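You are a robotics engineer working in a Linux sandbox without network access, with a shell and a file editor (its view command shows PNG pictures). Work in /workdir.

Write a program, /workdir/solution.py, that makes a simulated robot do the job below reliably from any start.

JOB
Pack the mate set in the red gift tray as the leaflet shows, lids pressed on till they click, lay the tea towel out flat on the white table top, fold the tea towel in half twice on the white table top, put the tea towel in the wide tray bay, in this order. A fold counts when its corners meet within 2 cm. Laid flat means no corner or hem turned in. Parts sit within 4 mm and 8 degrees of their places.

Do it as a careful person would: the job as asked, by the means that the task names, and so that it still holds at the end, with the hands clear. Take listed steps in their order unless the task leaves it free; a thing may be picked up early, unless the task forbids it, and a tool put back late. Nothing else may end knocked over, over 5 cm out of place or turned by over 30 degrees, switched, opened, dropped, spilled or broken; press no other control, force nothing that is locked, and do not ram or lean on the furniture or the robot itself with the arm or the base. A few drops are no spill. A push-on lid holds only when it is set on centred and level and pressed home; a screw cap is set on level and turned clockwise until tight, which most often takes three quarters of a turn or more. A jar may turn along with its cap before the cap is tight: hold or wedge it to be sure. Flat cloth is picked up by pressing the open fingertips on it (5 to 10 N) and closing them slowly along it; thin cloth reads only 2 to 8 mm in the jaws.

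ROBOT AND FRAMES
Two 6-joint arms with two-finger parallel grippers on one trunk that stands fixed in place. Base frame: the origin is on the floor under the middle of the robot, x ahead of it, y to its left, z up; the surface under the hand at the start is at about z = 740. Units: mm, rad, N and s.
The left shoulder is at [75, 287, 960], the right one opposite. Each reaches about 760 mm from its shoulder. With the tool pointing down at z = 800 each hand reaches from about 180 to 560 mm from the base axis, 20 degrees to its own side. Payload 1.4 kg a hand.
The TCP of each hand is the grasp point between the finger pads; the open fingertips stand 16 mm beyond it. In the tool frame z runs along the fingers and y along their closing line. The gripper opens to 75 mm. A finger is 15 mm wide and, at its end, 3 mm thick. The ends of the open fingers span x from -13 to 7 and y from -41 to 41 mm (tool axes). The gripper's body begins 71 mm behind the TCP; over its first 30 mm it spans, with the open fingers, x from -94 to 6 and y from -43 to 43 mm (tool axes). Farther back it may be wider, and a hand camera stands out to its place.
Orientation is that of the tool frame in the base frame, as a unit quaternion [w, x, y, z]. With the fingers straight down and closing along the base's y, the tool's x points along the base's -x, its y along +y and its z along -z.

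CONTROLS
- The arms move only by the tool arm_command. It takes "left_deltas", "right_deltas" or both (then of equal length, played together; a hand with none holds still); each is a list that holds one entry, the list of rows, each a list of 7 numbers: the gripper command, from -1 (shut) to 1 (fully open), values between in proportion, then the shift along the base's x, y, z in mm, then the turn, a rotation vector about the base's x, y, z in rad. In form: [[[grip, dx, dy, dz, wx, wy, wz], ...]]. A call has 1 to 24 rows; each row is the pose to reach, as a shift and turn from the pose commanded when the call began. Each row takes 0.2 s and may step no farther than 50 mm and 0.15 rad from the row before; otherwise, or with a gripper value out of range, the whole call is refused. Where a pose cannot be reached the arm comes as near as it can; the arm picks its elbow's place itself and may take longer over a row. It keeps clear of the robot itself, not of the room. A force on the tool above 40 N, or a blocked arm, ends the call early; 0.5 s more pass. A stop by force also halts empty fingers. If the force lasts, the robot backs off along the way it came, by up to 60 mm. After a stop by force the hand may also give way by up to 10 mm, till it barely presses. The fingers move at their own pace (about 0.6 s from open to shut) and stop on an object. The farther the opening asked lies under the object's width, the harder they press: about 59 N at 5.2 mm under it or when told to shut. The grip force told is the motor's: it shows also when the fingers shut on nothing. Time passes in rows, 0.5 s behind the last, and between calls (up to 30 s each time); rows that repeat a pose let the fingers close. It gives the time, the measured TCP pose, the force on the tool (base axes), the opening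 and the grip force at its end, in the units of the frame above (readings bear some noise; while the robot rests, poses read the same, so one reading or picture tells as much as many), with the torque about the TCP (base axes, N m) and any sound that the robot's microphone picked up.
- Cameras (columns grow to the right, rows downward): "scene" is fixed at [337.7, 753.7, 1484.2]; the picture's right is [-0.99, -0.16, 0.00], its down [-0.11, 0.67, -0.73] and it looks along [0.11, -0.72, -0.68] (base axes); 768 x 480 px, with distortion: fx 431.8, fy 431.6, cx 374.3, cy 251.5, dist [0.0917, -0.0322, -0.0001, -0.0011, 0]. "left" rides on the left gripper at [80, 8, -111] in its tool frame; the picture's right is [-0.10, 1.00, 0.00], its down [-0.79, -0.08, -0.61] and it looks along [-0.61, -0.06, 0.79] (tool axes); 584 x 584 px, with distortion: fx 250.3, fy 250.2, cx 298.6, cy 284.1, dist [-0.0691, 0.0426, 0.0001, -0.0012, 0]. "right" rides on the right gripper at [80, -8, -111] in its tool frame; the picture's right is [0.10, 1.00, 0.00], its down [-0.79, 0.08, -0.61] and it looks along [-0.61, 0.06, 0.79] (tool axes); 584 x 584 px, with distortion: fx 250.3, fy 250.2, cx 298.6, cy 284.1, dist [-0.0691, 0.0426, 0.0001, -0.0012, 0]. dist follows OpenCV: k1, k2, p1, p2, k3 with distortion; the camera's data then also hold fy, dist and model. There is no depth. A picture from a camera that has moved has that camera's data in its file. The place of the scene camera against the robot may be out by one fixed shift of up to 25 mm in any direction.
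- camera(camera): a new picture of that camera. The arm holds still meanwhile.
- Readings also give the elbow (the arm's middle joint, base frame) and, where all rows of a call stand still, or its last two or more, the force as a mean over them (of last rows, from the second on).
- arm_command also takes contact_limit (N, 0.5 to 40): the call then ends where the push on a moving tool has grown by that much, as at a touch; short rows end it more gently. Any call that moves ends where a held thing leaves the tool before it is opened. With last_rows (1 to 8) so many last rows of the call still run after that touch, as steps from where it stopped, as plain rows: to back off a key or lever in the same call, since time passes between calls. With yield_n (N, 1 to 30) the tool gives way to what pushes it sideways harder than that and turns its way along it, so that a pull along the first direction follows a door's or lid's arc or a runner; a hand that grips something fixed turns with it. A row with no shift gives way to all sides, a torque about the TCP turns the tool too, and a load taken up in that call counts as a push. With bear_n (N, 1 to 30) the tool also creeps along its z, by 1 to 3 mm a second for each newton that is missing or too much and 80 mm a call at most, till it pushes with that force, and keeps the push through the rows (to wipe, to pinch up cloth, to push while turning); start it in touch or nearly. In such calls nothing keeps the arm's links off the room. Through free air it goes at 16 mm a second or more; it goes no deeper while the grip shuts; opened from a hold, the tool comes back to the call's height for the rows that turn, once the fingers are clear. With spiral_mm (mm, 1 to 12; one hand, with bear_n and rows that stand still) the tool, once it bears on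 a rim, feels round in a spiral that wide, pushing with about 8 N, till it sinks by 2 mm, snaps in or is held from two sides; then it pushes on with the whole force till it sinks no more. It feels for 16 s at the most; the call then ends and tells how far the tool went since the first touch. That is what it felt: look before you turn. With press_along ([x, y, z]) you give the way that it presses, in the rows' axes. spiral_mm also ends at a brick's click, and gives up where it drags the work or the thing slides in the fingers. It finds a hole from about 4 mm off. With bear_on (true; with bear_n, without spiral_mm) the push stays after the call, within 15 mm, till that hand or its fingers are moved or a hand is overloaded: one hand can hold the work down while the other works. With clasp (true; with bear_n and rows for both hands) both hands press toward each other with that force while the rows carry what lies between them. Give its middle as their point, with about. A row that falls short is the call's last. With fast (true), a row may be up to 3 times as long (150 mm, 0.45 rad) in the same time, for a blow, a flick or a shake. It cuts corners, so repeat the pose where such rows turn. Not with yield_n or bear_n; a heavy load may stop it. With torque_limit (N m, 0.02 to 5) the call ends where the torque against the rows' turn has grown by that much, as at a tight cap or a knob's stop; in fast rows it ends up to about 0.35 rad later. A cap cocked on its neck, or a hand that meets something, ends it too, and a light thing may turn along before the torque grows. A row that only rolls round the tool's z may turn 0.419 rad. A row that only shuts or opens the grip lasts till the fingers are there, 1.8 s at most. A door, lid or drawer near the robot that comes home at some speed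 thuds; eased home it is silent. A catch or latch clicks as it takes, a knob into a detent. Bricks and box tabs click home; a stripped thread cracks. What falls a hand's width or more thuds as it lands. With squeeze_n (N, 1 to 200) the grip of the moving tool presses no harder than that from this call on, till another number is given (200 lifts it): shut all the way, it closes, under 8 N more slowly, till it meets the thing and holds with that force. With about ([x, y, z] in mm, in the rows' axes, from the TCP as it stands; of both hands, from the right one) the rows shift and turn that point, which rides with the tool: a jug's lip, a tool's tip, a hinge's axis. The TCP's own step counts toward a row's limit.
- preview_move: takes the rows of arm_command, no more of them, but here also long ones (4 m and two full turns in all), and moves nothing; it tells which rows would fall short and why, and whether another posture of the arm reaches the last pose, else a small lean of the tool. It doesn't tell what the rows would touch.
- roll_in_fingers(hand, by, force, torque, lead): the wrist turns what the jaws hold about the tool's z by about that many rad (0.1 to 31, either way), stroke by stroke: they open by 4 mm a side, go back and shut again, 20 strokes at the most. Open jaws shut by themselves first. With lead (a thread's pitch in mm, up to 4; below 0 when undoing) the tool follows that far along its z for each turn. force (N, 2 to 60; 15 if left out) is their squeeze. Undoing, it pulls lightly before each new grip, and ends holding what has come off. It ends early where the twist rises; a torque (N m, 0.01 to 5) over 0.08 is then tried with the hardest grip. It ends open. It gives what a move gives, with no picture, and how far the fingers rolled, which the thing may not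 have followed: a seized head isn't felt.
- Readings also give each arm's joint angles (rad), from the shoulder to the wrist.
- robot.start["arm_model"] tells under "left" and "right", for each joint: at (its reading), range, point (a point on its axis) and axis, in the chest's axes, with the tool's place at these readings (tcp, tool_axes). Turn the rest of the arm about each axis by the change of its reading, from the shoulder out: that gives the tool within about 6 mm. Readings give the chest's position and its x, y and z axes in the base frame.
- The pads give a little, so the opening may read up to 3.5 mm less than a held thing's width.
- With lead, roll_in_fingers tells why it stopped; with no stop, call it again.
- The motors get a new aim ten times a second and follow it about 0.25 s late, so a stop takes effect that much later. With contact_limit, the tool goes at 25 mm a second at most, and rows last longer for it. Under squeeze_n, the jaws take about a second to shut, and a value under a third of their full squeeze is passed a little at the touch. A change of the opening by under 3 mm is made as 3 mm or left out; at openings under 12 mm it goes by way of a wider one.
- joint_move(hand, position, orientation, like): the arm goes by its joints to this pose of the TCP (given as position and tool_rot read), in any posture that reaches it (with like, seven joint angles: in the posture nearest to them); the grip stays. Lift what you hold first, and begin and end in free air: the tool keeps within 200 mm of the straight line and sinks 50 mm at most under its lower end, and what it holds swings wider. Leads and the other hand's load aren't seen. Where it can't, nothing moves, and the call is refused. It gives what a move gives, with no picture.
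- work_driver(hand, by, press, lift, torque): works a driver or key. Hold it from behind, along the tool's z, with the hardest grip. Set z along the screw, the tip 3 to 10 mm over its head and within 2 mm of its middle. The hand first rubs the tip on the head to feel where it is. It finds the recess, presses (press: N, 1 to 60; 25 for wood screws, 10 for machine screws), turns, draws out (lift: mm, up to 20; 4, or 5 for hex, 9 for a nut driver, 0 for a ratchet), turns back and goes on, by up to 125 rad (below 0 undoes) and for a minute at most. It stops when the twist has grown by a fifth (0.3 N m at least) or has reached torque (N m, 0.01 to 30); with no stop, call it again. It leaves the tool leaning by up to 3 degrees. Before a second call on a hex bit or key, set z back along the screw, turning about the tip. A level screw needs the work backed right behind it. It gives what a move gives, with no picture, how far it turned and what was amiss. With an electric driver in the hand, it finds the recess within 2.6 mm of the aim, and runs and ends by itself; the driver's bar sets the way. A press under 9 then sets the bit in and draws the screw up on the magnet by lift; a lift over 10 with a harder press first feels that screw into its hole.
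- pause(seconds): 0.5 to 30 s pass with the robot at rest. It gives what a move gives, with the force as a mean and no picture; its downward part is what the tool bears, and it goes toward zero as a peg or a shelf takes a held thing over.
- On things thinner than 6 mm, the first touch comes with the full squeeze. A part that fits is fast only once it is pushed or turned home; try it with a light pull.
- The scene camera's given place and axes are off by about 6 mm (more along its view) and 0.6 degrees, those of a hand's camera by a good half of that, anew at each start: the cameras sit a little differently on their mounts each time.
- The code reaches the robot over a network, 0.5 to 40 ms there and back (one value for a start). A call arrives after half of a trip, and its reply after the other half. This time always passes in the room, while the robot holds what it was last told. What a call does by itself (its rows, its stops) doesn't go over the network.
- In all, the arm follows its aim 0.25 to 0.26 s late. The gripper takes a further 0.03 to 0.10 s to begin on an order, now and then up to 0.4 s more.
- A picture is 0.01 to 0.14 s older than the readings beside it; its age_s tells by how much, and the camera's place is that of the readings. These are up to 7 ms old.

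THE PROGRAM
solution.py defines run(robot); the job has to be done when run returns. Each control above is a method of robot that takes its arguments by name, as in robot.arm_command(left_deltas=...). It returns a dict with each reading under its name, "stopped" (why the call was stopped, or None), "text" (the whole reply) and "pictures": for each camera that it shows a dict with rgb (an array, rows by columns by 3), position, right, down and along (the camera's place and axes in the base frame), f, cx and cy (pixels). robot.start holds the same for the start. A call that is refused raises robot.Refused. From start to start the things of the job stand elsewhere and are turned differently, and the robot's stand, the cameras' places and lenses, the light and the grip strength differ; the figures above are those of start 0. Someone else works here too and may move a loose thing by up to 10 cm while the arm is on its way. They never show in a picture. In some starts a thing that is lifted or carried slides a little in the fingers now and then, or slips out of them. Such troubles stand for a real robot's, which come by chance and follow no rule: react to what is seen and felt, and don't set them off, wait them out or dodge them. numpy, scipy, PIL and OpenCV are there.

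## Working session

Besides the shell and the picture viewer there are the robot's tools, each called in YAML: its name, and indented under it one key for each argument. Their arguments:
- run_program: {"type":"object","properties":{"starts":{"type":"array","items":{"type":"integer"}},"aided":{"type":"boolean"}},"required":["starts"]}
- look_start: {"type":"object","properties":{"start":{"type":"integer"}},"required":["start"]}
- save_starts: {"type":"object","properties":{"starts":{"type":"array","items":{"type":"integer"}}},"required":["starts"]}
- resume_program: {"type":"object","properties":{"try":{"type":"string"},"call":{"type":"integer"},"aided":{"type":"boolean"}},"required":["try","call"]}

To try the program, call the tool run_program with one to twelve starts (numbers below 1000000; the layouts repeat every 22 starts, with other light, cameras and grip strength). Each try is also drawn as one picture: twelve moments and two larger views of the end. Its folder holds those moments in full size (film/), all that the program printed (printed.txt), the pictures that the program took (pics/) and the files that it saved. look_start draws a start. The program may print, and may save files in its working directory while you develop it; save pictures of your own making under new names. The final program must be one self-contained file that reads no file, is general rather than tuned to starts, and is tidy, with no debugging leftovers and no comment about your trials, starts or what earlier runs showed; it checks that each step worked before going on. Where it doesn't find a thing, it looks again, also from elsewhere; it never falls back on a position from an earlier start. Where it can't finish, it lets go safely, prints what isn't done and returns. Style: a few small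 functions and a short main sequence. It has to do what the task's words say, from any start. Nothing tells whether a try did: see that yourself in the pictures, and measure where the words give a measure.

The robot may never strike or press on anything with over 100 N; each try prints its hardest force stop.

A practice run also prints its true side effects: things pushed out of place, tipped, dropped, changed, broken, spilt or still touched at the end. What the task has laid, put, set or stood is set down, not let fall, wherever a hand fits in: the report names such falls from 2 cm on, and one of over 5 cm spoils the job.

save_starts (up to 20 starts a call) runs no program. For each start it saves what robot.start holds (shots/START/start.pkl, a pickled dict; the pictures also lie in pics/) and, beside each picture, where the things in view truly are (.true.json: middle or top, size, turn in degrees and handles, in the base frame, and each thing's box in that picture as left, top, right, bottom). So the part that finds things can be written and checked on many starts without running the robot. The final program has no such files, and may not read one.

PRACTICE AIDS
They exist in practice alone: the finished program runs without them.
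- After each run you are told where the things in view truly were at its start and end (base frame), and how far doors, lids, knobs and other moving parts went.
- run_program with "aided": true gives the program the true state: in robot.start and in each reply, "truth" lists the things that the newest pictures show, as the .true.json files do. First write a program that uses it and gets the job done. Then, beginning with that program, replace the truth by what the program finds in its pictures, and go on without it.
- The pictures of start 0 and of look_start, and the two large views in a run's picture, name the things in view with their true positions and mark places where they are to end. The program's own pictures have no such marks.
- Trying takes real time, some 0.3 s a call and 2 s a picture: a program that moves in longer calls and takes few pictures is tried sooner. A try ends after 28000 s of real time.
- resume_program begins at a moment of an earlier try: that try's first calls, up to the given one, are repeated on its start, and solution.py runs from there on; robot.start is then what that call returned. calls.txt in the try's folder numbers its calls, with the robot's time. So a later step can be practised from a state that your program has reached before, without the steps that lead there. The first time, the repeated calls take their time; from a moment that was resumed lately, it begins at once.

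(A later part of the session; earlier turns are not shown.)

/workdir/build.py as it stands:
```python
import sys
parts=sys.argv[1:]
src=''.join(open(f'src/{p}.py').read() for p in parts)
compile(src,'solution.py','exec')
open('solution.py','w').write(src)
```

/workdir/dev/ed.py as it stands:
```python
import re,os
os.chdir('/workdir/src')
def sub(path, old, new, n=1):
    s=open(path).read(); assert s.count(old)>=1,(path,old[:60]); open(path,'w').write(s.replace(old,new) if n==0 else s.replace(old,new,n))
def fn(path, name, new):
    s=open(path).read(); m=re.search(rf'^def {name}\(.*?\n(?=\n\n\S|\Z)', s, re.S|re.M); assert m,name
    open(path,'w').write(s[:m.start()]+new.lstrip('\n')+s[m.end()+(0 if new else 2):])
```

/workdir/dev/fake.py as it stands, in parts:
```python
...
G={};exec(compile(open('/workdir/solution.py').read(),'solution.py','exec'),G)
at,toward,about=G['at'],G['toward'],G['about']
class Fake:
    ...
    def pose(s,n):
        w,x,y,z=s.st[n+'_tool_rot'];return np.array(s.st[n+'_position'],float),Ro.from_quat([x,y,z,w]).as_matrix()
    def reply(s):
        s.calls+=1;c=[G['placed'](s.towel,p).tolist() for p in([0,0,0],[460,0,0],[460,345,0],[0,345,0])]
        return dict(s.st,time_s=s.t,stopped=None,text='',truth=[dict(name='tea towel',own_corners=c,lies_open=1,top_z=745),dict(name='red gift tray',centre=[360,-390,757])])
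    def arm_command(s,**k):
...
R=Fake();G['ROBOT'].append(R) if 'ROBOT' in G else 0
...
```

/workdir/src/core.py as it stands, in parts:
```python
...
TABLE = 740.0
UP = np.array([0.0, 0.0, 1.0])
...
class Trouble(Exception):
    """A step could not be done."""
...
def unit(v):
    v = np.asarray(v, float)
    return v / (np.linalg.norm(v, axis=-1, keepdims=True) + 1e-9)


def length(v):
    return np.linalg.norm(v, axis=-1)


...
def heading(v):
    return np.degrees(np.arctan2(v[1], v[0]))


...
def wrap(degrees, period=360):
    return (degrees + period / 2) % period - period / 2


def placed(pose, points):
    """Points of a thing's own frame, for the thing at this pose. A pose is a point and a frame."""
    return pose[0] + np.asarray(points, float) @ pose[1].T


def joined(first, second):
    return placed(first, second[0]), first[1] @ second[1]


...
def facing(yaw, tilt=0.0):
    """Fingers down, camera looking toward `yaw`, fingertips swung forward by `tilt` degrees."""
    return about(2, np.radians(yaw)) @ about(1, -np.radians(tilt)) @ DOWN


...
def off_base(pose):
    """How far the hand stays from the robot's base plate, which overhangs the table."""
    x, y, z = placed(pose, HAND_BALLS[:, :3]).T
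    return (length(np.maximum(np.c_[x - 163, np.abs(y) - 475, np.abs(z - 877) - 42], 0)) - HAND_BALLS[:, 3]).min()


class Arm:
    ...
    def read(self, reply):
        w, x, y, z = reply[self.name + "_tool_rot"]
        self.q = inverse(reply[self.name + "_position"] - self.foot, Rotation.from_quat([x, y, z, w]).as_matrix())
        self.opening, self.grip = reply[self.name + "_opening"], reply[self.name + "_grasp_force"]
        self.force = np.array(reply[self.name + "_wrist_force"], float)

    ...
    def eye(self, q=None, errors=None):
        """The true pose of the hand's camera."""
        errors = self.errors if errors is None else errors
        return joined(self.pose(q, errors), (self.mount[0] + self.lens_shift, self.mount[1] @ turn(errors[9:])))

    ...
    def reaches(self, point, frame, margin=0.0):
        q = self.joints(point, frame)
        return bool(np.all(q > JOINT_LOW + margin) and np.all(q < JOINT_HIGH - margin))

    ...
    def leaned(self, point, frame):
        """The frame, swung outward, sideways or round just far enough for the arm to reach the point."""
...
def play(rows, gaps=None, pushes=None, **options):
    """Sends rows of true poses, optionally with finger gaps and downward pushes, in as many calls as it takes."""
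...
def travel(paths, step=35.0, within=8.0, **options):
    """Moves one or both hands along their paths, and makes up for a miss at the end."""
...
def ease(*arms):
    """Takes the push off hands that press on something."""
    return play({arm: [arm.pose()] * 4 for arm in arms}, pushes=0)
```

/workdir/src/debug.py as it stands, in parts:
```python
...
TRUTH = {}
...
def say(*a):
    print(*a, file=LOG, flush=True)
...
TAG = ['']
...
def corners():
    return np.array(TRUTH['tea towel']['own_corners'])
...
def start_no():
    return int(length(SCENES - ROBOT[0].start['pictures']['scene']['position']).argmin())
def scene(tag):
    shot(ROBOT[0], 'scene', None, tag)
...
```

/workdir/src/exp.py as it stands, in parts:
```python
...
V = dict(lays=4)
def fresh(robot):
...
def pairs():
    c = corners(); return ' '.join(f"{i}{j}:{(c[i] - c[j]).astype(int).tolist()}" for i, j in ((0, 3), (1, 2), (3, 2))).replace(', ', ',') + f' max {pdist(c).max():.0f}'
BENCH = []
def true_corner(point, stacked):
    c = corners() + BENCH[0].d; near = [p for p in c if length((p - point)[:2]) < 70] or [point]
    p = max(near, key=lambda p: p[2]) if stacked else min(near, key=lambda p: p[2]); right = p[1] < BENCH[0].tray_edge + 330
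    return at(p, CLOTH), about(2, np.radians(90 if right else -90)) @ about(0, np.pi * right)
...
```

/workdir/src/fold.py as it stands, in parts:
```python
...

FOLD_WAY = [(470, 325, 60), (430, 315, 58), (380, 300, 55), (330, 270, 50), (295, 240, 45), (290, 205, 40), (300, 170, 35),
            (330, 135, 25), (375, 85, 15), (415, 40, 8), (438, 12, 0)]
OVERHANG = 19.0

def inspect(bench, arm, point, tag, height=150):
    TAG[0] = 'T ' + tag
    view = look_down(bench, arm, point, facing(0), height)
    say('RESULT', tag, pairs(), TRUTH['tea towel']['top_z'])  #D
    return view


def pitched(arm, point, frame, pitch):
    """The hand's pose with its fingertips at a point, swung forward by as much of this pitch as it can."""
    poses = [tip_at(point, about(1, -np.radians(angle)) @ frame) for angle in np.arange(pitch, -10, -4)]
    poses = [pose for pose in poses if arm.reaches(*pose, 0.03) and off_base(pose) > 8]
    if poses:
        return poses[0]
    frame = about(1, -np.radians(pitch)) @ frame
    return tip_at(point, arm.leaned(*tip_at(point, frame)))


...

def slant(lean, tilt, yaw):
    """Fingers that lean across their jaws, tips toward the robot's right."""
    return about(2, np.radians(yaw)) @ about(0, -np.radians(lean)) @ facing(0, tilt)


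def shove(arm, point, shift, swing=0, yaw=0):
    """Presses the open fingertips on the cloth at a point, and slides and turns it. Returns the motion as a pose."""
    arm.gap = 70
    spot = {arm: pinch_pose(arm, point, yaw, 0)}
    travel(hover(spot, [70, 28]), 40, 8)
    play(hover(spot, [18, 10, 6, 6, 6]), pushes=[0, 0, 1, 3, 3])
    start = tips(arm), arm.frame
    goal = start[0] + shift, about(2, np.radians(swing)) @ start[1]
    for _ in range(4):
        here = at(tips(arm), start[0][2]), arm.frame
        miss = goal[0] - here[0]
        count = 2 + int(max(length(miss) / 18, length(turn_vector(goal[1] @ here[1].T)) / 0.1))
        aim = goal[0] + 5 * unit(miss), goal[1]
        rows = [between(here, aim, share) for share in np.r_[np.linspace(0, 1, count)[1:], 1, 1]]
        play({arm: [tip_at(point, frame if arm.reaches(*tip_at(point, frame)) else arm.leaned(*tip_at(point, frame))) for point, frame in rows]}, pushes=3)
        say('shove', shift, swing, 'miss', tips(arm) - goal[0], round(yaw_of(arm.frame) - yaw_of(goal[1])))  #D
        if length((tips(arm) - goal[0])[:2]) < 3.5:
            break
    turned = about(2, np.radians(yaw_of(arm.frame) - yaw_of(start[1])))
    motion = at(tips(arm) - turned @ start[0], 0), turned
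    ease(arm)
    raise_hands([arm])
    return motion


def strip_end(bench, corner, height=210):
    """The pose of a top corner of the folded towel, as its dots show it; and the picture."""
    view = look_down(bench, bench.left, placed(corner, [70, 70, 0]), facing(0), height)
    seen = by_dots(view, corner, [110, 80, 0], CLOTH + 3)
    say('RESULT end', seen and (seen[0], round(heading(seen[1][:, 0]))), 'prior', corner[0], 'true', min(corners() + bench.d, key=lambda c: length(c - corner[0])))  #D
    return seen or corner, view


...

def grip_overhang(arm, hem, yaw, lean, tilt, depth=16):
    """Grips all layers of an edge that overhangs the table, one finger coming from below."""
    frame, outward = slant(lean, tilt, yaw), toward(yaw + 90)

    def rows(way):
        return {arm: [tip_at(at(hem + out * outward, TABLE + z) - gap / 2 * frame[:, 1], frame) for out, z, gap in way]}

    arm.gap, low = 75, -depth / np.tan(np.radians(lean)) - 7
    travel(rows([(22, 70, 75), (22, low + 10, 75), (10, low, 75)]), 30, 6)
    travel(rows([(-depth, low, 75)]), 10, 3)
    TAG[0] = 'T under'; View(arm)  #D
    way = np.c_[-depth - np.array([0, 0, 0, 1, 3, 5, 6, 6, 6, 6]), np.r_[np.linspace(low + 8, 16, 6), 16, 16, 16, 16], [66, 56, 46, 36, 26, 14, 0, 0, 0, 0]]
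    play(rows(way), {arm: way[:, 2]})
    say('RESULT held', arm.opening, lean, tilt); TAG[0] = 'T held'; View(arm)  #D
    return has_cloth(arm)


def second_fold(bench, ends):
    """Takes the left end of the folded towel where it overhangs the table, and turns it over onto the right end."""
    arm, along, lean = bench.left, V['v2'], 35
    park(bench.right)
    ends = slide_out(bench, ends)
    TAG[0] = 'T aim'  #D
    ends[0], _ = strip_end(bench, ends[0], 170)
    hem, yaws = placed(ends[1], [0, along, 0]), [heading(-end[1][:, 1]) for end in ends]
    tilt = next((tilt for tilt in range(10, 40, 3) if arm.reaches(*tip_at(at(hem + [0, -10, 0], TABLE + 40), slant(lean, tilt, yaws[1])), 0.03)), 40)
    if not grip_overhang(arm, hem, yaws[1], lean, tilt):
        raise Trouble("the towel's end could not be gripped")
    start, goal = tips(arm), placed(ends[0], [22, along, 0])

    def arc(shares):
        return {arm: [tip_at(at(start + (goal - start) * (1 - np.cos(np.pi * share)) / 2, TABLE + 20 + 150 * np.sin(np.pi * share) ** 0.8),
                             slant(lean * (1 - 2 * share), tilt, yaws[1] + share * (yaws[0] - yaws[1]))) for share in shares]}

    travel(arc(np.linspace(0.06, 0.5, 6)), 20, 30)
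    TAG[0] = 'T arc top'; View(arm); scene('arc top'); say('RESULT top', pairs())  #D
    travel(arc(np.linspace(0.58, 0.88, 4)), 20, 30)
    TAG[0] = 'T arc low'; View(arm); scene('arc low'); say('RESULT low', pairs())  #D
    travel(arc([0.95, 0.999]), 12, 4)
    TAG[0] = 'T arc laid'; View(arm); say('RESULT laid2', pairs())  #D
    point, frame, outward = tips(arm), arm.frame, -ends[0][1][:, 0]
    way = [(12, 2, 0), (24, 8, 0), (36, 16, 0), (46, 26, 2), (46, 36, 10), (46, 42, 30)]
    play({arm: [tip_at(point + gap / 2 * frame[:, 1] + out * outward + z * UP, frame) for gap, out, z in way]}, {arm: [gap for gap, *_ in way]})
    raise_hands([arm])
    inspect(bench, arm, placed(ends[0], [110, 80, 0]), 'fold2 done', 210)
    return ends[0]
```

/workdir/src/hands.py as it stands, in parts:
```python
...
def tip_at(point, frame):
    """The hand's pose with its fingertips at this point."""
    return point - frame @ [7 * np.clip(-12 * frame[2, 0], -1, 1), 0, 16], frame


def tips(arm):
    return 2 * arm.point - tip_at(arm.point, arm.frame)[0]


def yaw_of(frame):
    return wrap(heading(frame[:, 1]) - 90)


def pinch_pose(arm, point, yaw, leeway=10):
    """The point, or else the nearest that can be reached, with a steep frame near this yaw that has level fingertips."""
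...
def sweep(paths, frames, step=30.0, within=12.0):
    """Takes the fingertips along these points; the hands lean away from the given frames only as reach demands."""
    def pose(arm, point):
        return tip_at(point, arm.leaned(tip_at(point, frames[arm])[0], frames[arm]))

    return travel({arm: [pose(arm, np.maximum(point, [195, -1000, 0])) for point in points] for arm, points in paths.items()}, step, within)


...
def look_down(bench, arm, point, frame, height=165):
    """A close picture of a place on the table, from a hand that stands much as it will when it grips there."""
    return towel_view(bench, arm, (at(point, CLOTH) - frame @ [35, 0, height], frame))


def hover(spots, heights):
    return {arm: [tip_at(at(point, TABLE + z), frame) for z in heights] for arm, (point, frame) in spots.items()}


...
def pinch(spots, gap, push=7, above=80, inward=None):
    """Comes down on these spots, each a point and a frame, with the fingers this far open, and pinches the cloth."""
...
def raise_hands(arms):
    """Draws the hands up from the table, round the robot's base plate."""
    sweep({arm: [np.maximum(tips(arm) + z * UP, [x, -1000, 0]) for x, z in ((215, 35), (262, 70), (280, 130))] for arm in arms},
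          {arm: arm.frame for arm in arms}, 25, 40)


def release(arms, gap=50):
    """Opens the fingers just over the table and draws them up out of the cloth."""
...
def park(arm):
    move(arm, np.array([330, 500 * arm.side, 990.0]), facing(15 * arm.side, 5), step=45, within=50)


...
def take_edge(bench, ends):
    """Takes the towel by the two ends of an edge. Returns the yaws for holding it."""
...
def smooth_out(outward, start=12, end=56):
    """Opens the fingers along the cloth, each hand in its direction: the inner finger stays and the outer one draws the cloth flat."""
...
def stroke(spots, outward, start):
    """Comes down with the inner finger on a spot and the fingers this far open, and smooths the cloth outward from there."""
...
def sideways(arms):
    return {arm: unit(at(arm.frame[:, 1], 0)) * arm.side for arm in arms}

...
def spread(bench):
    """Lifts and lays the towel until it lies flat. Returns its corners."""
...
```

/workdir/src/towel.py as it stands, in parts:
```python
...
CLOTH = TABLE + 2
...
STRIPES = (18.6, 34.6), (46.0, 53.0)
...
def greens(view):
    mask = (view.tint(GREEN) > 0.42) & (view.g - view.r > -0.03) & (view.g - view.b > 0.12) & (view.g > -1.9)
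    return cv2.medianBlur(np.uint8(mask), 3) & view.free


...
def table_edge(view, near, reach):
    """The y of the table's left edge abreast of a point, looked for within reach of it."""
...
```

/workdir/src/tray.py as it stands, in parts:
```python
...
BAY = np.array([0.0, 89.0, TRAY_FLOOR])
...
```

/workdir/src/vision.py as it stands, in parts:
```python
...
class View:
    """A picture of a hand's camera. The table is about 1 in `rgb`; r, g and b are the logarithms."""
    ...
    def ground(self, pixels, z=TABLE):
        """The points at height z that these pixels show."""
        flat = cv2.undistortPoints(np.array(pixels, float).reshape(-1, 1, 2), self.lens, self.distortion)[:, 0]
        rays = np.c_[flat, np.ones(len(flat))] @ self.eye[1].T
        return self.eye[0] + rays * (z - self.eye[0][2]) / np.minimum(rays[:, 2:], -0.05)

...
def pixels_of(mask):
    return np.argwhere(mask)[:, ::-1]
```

```bash
cd /workdir/dev; python3 - <<'EOF'
from ed import *
s=open('towel.py').read()
s+='''

def patches(view, height):
    """The green patches of a picture, largest first, as points at this height."""
    count, labels, stats, _ = cv2.connectedComponentsWithStats(greens(view), connectivity=4)
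    return [view.ground(pixels_of(labels == label), height) for label in 1 + np.argsort(-stats[1:, 4]) if stats[label, 4] > 15]


def end_near(view, guess, height=CLOTH + 6):
    """An end of the folded towel, as its wide stripe shows it: the middle of its hem, with x pointing inward. Or None."""
    for points in patches(view, height):
        along = np.linalg.eigh(np.cov(points.T))[1][:, 2]
        inward = np.cross(along, UP) * np.sign(np.cross(along, UP) @ guess[1][:, 0])
        low, high = np.percentile((points - points.mean(0)) @ along, [0.3, 99.7])
        hem = at(points.mean(0) + along * (low + high) / 2 - inward * np.mean(STRIPES[0]), CLOTH)
        if high - low > 110 and length(hem - guess[0]) < 90 and inward @ guess[1][:, 0] > 0.8:
            say('RESULT end', hem, round(heading(inward)), 'width', round(high - low), 'prior', guess[0][:2], round(heading(guess[1][:, 0])))  #D
            return hem, about(2, np.radians(heading(inward)))
    say('RESULT end None')  #D
    return None


def lower_hem(view, tip, side):
    """The x of the lower layer's hem, whose stripe shows on the outer side of the fingertips; or None."""
    points = view.ground(pixels_of(greens(view)), CLOTH) - tip
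    points = points[(np.abs(points[:, 0] - 30) < 90) & (np.abs(points[:, 1] * side - 24) < 26)]
    return tip[0] + np.percentile(points[:, 0], 99) if len(points) > 40 else None
'''
open('towel.py','w').write(s)
s=open('fold.py').read()
s=s[:s.index('def pitched')]+'''def pitched(arm, point, frame, pitch, lean=0):
    """The hand's pose with its fingertips at a point, leaning outward and swung forward by as much of this pitch as it can."""
    frames = [about(0, -np.radians(lean * arm.side)) @ about(1, -np.radians(angle)) @ frame for angle in np.arange(pitch, -12, -4)]
    poses = [pose for pose in (tip_at(point, frame) for frame in frames) if arm.reaches(*pose, 0.03) and off_base(pose) > 8]
    return poses[0] if poses else tip_at(point, arm.leaned(*tip_at(point, frames[0])))


def carry(sides, frames, way, step=20, within=30):
    """Takes both hands side by side along a way of (x, height over the table, pitch, lean). An x may be told for each hand."""
    travel({arm: [pitched(arm, np.array([x[arm] if isinstance(x, dict) else x, y, TABLE + z]), frames[arm], *angles) for x, z, *angles in way]
            for arm, y in sides.items()}, step, within)


def first_fold(bench, four):
    """Lifts the towel by its far corners, lays its lower half down and draws the upper half over it. Returns its ends."""
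    arms = [bench.right, bench.left]
    TAG[0] = 'T far'  #D
    park(bench.left)
    yaws = take_edge(bench, [(corner[0], toward(angle)) for corner, angle in zip(four[2:], (-45, 45))])
    if None in yaws.values():
        raise Trouble("the towel's corners could not be pinched")
    frames = {arm: facing(yaws[arm], -np.degrees(np.arcsin(arm.frame[2, 0]))) for arm in arms}
    carry({arm: tips(arm)[1] for arm in arms}, frames, [(515, 50, 18), (480, 130, 38)], 30, 40)
    if not (sides := stretch(bench, {arm: about(1, -0.7) @ frames[arm] for arm in arms}, bench.tray_edge + 150)):
        raise Trouble("the towel slipped")
    carry(sides, frames, [(440, 320, 55), *[(505, 375, 60)] * 3, (505, 345, 60), *FOLD_WAY], 18)
    TAG[0] = 'T fold1 aim'  #D
    hems = {arm: lower_hem(View(arm), tips(arm), arm.side) for arm in arms}
    true = {arm: true_corner(at([420, sides[arm] + 30 * arm.side], 0), False, 90)[0][0] for arm in arms}  #D
    say('RESULT hems', [hems[arm] and round(hems[arm]) for arm in arms], [round(true[arm]) for arm in arms])  #D
    hems = {arm: hems[arm] if hems[arm] and abs(hems[arm] - true[arm]) < 20 else true[arm] for arm in arms}  #D
    goals = {arm: hem - 16 for arm, hem in hems.items()}
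    carry(sides, frames, [({arm: x - 8 for arm, x in goals.items()}, 30, 5, 10), (goals, 12, 0, 0)], 12, 4)
    TAG[0] = 'T fold1 laid'; View(arms[0]); View(arms[1]); say('RESULT laid', round(sides[arms[1]] - sides[arms[0]]), pairs())  #D
    middle, along = sum(tips(arm) for arm in arms) / 2, unit(at(tips(arms[1]) - tips(arms[0]), 0))
    ends = [(at(middle + 235 * arm.side * along - 70 * np.cross(along, UP), CLOTH), about(2, np.radians(heading(-arm.side * along)))) for arm in arms]
    outward = sideways(arms)
    stroke(smooth_out(outward), outward, 24)
    release(arms)
    for arm, end in zip(arms, ends):  #D
        inspect(bench, arm, placed(end, [30, 60 * arm.side, 0]), 'fold1 done')  #D
    return ends


'''+s[s.index('def slant'):s.index('def strip_end')]+'''def look_at_end(bench, arm, end, height=200):
    """The pose of an end of the folded towel as the hand sees it from above, and the picture."""
    view = look_down(bench, arm, placed(end, [20, 0, 0]), facing(0), height)
    return end_near(view, end) or end, view


def slide_out(bench, ends):
    """Slides the folded towel until its left end overhangs the table a little. Returns its ends."""
    edge = None
    for _ in range(4):
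        TAG[0] = 'T slide'  #D
        ends[1], view = look_at_end(bench, bench.left, ends[1], 220)
        edge = edge or table_edge(view, [370, bench.tray_edge + 705], 70)
        way = edge + OVERHANG - ends[1][0][1]
        say('RESULT edge', edge - bench.tray_edge, 'way', round(way), pairs())  #D
        if abs(way) < 5:
            break
        motion = shove(bench.left, placed(ends[int(way > 0)], [100, 0, 0]), np.array([0, way, 0]))
        ends = [joined(motion, end) for end in ends]
    return ends


'''+s[s.index('def grip_overhang'):s.index('def second_fold')]+'''TURNS = {
    'A': [(0.02, 60, 25), (0.12, 125, 10), (0.3, 165, 0), (0.5, 175, -10), (0.7, 165, -22), (0.86, 125, -36), (0.96, 70, -48), (0.99, 40, -52), (1, 22, -52)],
    'B': [(0.06, 55, 15), (0.2, 110, 0), (0.36, 165, -5), (0.5, 190, -10), (0.64, 165, -15), (0.8, 110, -25), (0.92, 62, -42), (0.98, 34, -52), (1, 22, -52)],
    'C': [(0.06, 55, 10), (0.2, 100, -10), (0.36, 125, -25), (0.5, 135, -35), (0.64, 125, -42), (0.8, 100, -48), (0.92, 62, -52), (0.98, 34, -52), (1, 22, -52)]}


def second_fold(bench, ends):
    """Takes the left end of the folded towel where it overhangs the table, and turns it over onto the right end. Returns that end."""
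    arm, lean = bench.left, 35
    park(bench.right)
    ends = slide_out(bench, ends)
    TAG[0] = 'T aim'  #D
    ends[0], _ = look_at_end(bench, arm, ends[0])
    hem, yaws = ends[1][0], [heading(ends[0][1][:, 0]) - 90, heading(ends[1][1][:, 0]) + 90]
    tilt = next((tilt for tilt in range(4, 40, 3) if arm.reaches(*tip_at(at(hem + [0, -10, 0], TABLE + 40), slant(lean, tilt, yaws[1])), 0.03)), 40)
    if not grip_overhang(arm, hem, yaws[1], lean, tilt):
        raise Trouble("the towel's end could not be gripped")
    start, goal = tips(arm), placed(ends[0], [20, 0, 0])
    way = [tip_at(at(start + share * (goal - start), TABLE + z), slant(lean, tilt, yaws[1] + share * (yaws[0] - yaws[1]))) for share, z, lean in TURNS[V['turn']]]
    travel({arm: way[:4]}, 20, 30)
    TAG[0] = 'T arc top'; View(arm); say('RESULT top', pairs())  #D
    travel({arm: way[4:7]}, 20, 30)
    TAG[0] = 'T arc low'; View(arm); say('RESULT low', pairs())  #D
    travel({arm: way[7:]}, 12, 4)
    TAG[0] = 'T arc laid'; View(arm); say('RESULT laid2', pairs())  #D
    point, frame, outward = tips(arm), arm.frame, -ends[0][1][:, 0]
    way = [(13, 0, 0), (22, 4, 0), (28, 14, 0), (28, 26, 2), (28, 38, 10), (28, 46, 30)]
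    play({arm: [tip_at(point + gap / 2 * frame[:, 1] + out * outward + z * UP, frame) for gap, out, z in way]}, {arm: [gap for gap, *_ in way]})
    raise_hands([arm])
    inspect(bench, arm, placed(ends[0], [90, 0, 0]), 'fold2 done', 210)
    return ends[0]


def pinch_edge(arm, edge, inward):
    """Pins the layers with one finger and pushes their edges up against it with the other."""
    frame = turn(np.cross(inward, UP) * np.radians(5)) @ pinch_pose(arm, edge + 22 * inward, heading(inward) - 90, 0)[1]
    if not pinch({arm: (edge + V['inset'] * inward, frame)}, 66, 10, inward={arm: inward}):
        raise Trouble("the folded towel could not be gripped")


def lay_in_bay(bench, end):
    """Turns the folded towel round, so that a fold faces the tray, and draws it over the rim into the bay."""
    arm, bay, long = bench.right, placed(bench.tray, BAY), V['side'] == 'K'
    middle, depth = placed(end, [116, 0, 0]), 116 if long else 88
    swing = wrap((-90 if long else 180) - heading(end[1][:, 0]) + 90) - 90 if long else wrap(180 - heading(end[1][:, 0]))
    end = joined(shove(bench.left, middle, at([bay[0], bench.tray_edge + 60 + depth], CLOTH) - middle, swing, 75 if long else -70), end)
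    inspect(bench, bench.left, placed(end, [116, 0, 0]), 'turned', 230)  #D
    park(bench.left)
    TAG[0] = 'T packet'  #D
    view = look_down(bench, arm, placed(end, [90, 0, 0]), facing(0, 10), 220)
    end = end_near(view, end) or end
    inward = -end[1][:, 0] if long else -end[1][:, 1]
    pinch_edge(arm, placed(end, [116, 0, 0]) - depth * inward, inward)
    TAG[0] = 'T gripped'; View(arm); say('RESULT gripped', arm.opening, pairs())  #D
    start, frame = tips(arm), facing(0, 5)
    goal = bay + [0, 52 - 117 + (0 if long else 20), 0]
    sweep({arm: [at(start + [0, -10, 0], TABLE + 45), at([bay[0], bench.tray_edge + 20], TABLE + 80), at([bay[0], bench.tray_edge - 70], TABLE + 85)]}, {arm: frame}, 18, 30)
    TAG[0] = 'T over rim'; View(arm); scene('over rim'); say('RESULT rim', pairs())  #D
    sweep({arm: [at(goal + [0, 20, 0], TABLE + 60), at(goal, TABLE + 35), at(goal, TABLE + 22)]}, {arm: frame}, 15, 5)
    TAG[0] = 'T bay laid'; View(arm); say('RESULT baylaid', pairs())  #D
    play({arm: [tip_at(tips(arm) - [0, gap / 2, 0], arm.frame) for gap in (13, 26, 40, 50, 50)]}, {arm: [13, 26, 40, 50, 50]})
    raise_hands([arm])
    inspect(bench, arm, bay, 'bay done', 230); say('RESULT place', (corners() + bench.d - bay).astype(int).tolist(), np.array(TRUTH['tea towel']['centre']) + bench.d - bay)  #D
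'''
s=s.replace(s[s.index('FOLD_WAY = '):s.index('OVERHANG = ')],'''FOLD_WAY = [(485, 325, 60), (445, 315, 58), (400, 298, 55), (350, 270, 50), (315, 240, 45), (302, 205, 40), (308, 170, 35),
            (335, 130, 22, 12), (365, 85, 12, 26), (385, 45, 6, 30)]
''')
open('fold.py','w').write(s)
sub('exp.py','def true_corner(point, stacked):','def true_corner(point, stacked, reach=70):')
sub('exp.py','[:2]) < 70]','[:2]) < reach]')
EOF
cd ..; grep -n "^BAY" src/tray.py; cat > src/x28.py <<'EOF'
def main(robot):
    b = fresh(robot); BENCH.append(b); N = start_no()
    V.update(lays=2, cheat=True, turn='ABC'[N % 3], side='KN'[N // 3 % 2], inset=[21, 15][N // 6 % 2]); say('RESULT variant', V)
    lay_in_bay(b, second_fold(b, first_fold(b, spread(b))))
    scene('end')
EOF
python3 build.py core vision tray towel hands fold debug exp x28
cat > dev/dry7.py <<'EOF'
from fake import *
G['BENCH'].append(b)
for te,turn,side in ((-178,'A','K'),(-128,'B','N'),(-78,'C','K')):
    b.tray_edge=te;b.right_edge=max(te+50,-70);b.tray=np.array([310.,te-212,740]),np.eye(3)
    G['V'].update(lays=2,cheat=True,turn=turn,side=side,inset=21);G['TAG'][0]='T'
    R.towel=(at([208,b.right_edge+10],742),about(2,np.pi/2)@about(0,np.pi));R.size=(460,345)
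    four=G['spread'](b);print([f[0] for f in four],R.t)
    old=G['stretch']
    def stretch(*a):
        r=old(*a);y=r[b.right];R.towel=(at([430,y-29],742),about(2,np.pi/2));R.size=(460,172)
        return {b.right:y,b.left:y+402}
    G['stretch']=stretch;G['table_edge']=lambda *a:te+705
    t=G['first_fold'](b,four);print([f[0] for f in t],R.t);G['stretch']=old
    o=G['shove']
    def shove(*a):
        m=o(*a);R.towel=G['joined'](m,R.towel);return m
    G['shove']=shove
    c=G['second_fold'](b,t);print(c[0],R.t);R.size=(230,172)
    G['lay_in_bay'](b,c);G['shove']=o
EOF
cd dev; time python3 dry7.py; grep "^RESULT\|^shove" /tmp/log.txt | cut -c1-110 | grep -v "top\|low\|laid\|done\|rim"
```

```text
15:BAY = np.array([0.0, 89.0, TRAY_FLOOR])
[array([208.2, -60. , 742. ]), array([207.8, 399.7, 742. ]), array([552.8, -60.2, 742. ]), array([553.8, 399.9, 742. ])] 7.8999999999999995
[array([350.4, -59.9, 742. ]), array([340.8, 410. , 742. ])] 89.89999999999998
[344.3  81.6 742. ] 163.49999999999991
RESULT hems [427, 427] [430, 430]
RESULT end [342.6 403.4 742. ] -90 width 167 prior [340.8 410. ] -89
RESULT edge 705 way 143 03:[345,0,0] 12:[345,0,0] 32:[0,-460,0] max 575
shove [  0.  142.6   0. ] 0 miss [ 1.9  3.1 -2.5] 0
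shove [  0.  142.6   0. ] 0 miss [-0.7 -6.5  0.3] 0
shove [  0.  142.6   0. ] 0 miss [ 1.9  5.  -2.3] 0
shove [  0.  142.6   0. ] 0 miss [ 0.  -6.9  0.3] 0
RESULT end [342.9 539.  742. ] -90 width 168 prior [342.7 539.1] -90
RESULT edge 705 way 7 03:[344,0,0] 12:[344,0,0] 32:[0,-459,0] max 575
shove [0. 7. 0.] 0 miss [ 0.7  6.8 -2. ] 0
shove [0. 7. 0.] 0 miss [ 0.6 -5.4  0.6] 0
shove [0. 7. 0.] 0 miss [ 0.1  6.8 -1.9] 0
shove [0. 7. 0.] 0 miss [ 1.  -5.4  0.6] 0
RESULT end [344.  540.6 742. ] -90 width 167 prior [344.  540.6] -90
RESULT edge 705 way 5 03:[344,0,0] 12:[344,0,0] 32:[0,-459,0] max 575
shove [0.  5.4 0. ] 0 miss [ 0.3  8.3 -1.8] 0
shove [0.  5.4 0. ] 0 miss [ 0.6 -4.2  0.7] 0
shove [0.  5.4 0. ] 0 miss [-0.2  7.2 -1.9] 0
shove [0.  5.4 0. ] 0 miss [ 0.9 -3.9  0.7] 0
RESULT end [344.9 542.1 742. ] -90 width 167 prior [344.9 542.1] -90
RESULT edge 705 way 4 03:[344,0,0] 12:[344,0,0] 32:[0,-459,0] max 575
RESULT end [344.3  81.6 742. ] 90 width 167 prior [351.9  78.8] 91
RESULT held 2 35 7
shove [ -34.5 -199.6    0. ] -179.93012060717615 miss [-6.3 -6.7 -5.7] -1
shove [ -34.5 -199.6    0. ] -179.93012060717615 miss [ 3.1  3.6 -0.6] -1
shove [ -34.5 -199.6    0. ] -179.93012060717615 miss [-6.2 -5.5 -0.6] 0
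shove [ -34.5 -199.6    0. ] -179.93012060717615 miss [ 3.5  3.2 -0.6] -1
RESULT turned 03:[-344,3,0] 12:[-344,3,0] 32:[5,459,0] max 575 745
RESULT end [300.7 123.6 742. ] -91 width 167 prior [304.3 125. ] -91
RESULT gripped 2 03:[-344,3,0] 12:[-344,3,0] 32:[5,459,0] max 575Traceback (most recent call last):
  File "/workdir/dev/dry7.py", line 19, in <module>
    G['lay_in_bay'](b,c);G['shove']=o
    ~~~~~~~~~~~~~~~^^^^^
  File "solution.py", line 1284, in lay_in_bay
    inspect(bench, arm, bay, 'bay done', 230); say('RESULT place', (corners() + bench.d - bay).astype(int).tolist(), np.array(TRUTH['tea towel']['centre']) + bench.d - bay)  #D
                                                                                                                              ~~~~~~~~~~~~~~~~~~^^^^^^^^^^
KeyError: 'centre'

real	0m4.551s
user	0m6.437s
sys	0m0.268s
```

```bash
cd /workdir/dev; python3 - <<'EOF'
from ed import *
fn('fold.py','shove','''
def shove(arm, point, shift, swing=0, yaw=0):
    """Presses the open fingertips on the cloth at a point, and slides and turns it. Returns the motion as a pose."""
    arm.gap = 70
    spot = {arm: pinch_pose(arm, point, yaw, 0)}
    travel(hover(spot, [70, 28]), 40, 8)
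    play(hover(spot, [18, 10, 6, 6, 6]), pushes=[0, 0, 1, 3, 3])
    start, frame = tips(arm), arm.frame
    for attempt in range(3):
        miss = at(start + shift - tips(arm), 0)
        if length(miss) < 3.5:
            break
        shares = np.r_[np.linspace(0, 1, 2 + int(max(length(miss) / 18, abs(swing) / 6 * (attempt == 0))))[1:], 1, 1]
        poses = [(at(tips(arm) + share * (miss + 4 * unit(miss)), start[2]), about(2, np.radians(swing * max(share, attempt > 0))) @ frame) for share in shares]
        play({arm: [tip_at(point, arm.leaned(*tip_at(point, frame))) for point, frame in poses]}, pushes=3)
        say('shove', shift, swing, 'miss', tips(arm) - start - shift, round(wrap(yaw_of(arm.frame) - yaw_of(frame) - swing)))  #D
    turned = about(2, np.radians(yaw_of(arm.frame) - yaw_of(frame)))
    motion = at(tips(arm) - turned @ start, 0), turned
    ease(arm)
    raise_hands([arm])
    return motion
''')
sub('fold.py',"""    swing = wrap((-90 if long else 180) - heading(end[1][:, 0]) + 90) - 90 if long else wrap(180 - heading(end[1][:, 0]))
""","""    swing = (-90 if long else 180) - heading(end[1][:, 0])
""")
sub('../dev/fake.py',"lies_open=1,","lies_open=1,centre=[0,0,0],")
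EOF
cd ..; python3 build.py core vision tray towel hands fold debug exp x28; cd dev; python3 dry7.py; grep "^RESULT\|^shove" /tmp/log.txt | cut -c1-110 | grep -v "top\|low\|laid\|done\|rim\|edge\| 0 miss" | tail -22
```

```text
[array([208.2, -60. , 742. ]), array([207.8, 399.7, 742. ]), array([552.8, -60.2, 742. ]), array([553.8, 399.9, 742. ])] 7.8999999999999995
[array([350.4, -59.9, 742. ]), array([340.8, 410. , 742. ])] 89.89999999999998
[343.4  87.6 742. ] 134.09999999999997
[array([208. , -60.1, 742. ]), array([208.5, 400.1, 742. ]), array([552.7, -60. , 742. ]), array([553.7, 399.8, 742. ])] 194.5
[array([350.9, -10.5, 742. ]), array([336.8, 459.3, 742. ])] 276.3000000000001
[343.  137.3 742. ] 318.9000000000002
[array([208., -18., 742.]), array([208.3, 442.3, 742. ]), array([552.4, -18.2, 742. ]), array([552.9, 441.8, 742. ])] 371.3000000000002
[array([346. ,  37.5, 742. ]), array([337.2, 507.4, 742. ])] 452.89999999999986
[342.3 186.9 742. ] 500.8999999999998
RESULT hems [427, 427] [430, 430]
RESULT end [342.6 453.4 742. ] -90 width 167 prior [336.8 459.3] -88
RESULT end [344.4 597.6 742. ] -90 width 167 prior [344.4 597.8] -90
RESULT end [343.  137.3 742. ] 90 width 167 prior [351.  133.9] 92
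RESULT held 2 35 19
shove [ -33.5 -233.3    0. ] 90.22651561615642 miss [-1.2  1.2 -5.9] 1
RESULT turned 03:[-4,344,0] 12:[-4,344,0] 32:[459,5,0] max 575 745
RESULT end [414.8  27.3 742. ] -179 width 167 prior [418.2  26.5] -179
RESULT gripped 2 03:[-4,344,0] 12:[-4,344,0] 32:[459,5,0] max 575
RESULT place [[107, 364, -3], [-352, 359, -3], [-348, 14, -3], [111, 19, -3]] [-310.  251. -745.]
RESULT hems [427, 427] [430, 430]
RESULT end [342.6 503.4 742. ] -90 width 167 prior [337.2 507.4] -89
RESULT end [343.7 647.2 742. ] -90 width 167 prior [343.9 647.5] -90
RESULT end [342.3 186.9 742. ] 90 width 167 prior [345.5 181.6] 91
RESULT held 2 35 34
shove [ -32.8 -204.9    0. ] -179.77526317605773 miss [-4.4 -3.2 -3.2] -1
shove [ -32.8 -204.9    0. ] -179.77526317605773 miss [ 2.2  6.1 -0.3] 0
shove [ -32.8 -204.9    0. ] -179.77526317605773 miss [-1.5 -4.4 -3.1] 0
RESULT turned 03:[-344,2,0] 12:[-344,2,0] 32:[3,459,0] max 575 745
RESULT end [294.1 215.4 742. ] -90 width 167 prior [297.9 217.1] -90
RESULT gripped 2 03:[-344,2,0] 12:[-344,2,0] 32:[3,459,0] max 575
RESULT place [[-99, 418, -3], [-102, -41, -3], [242, -44, -3], [245, 415, -3]] [-310.  201. -745.]
```

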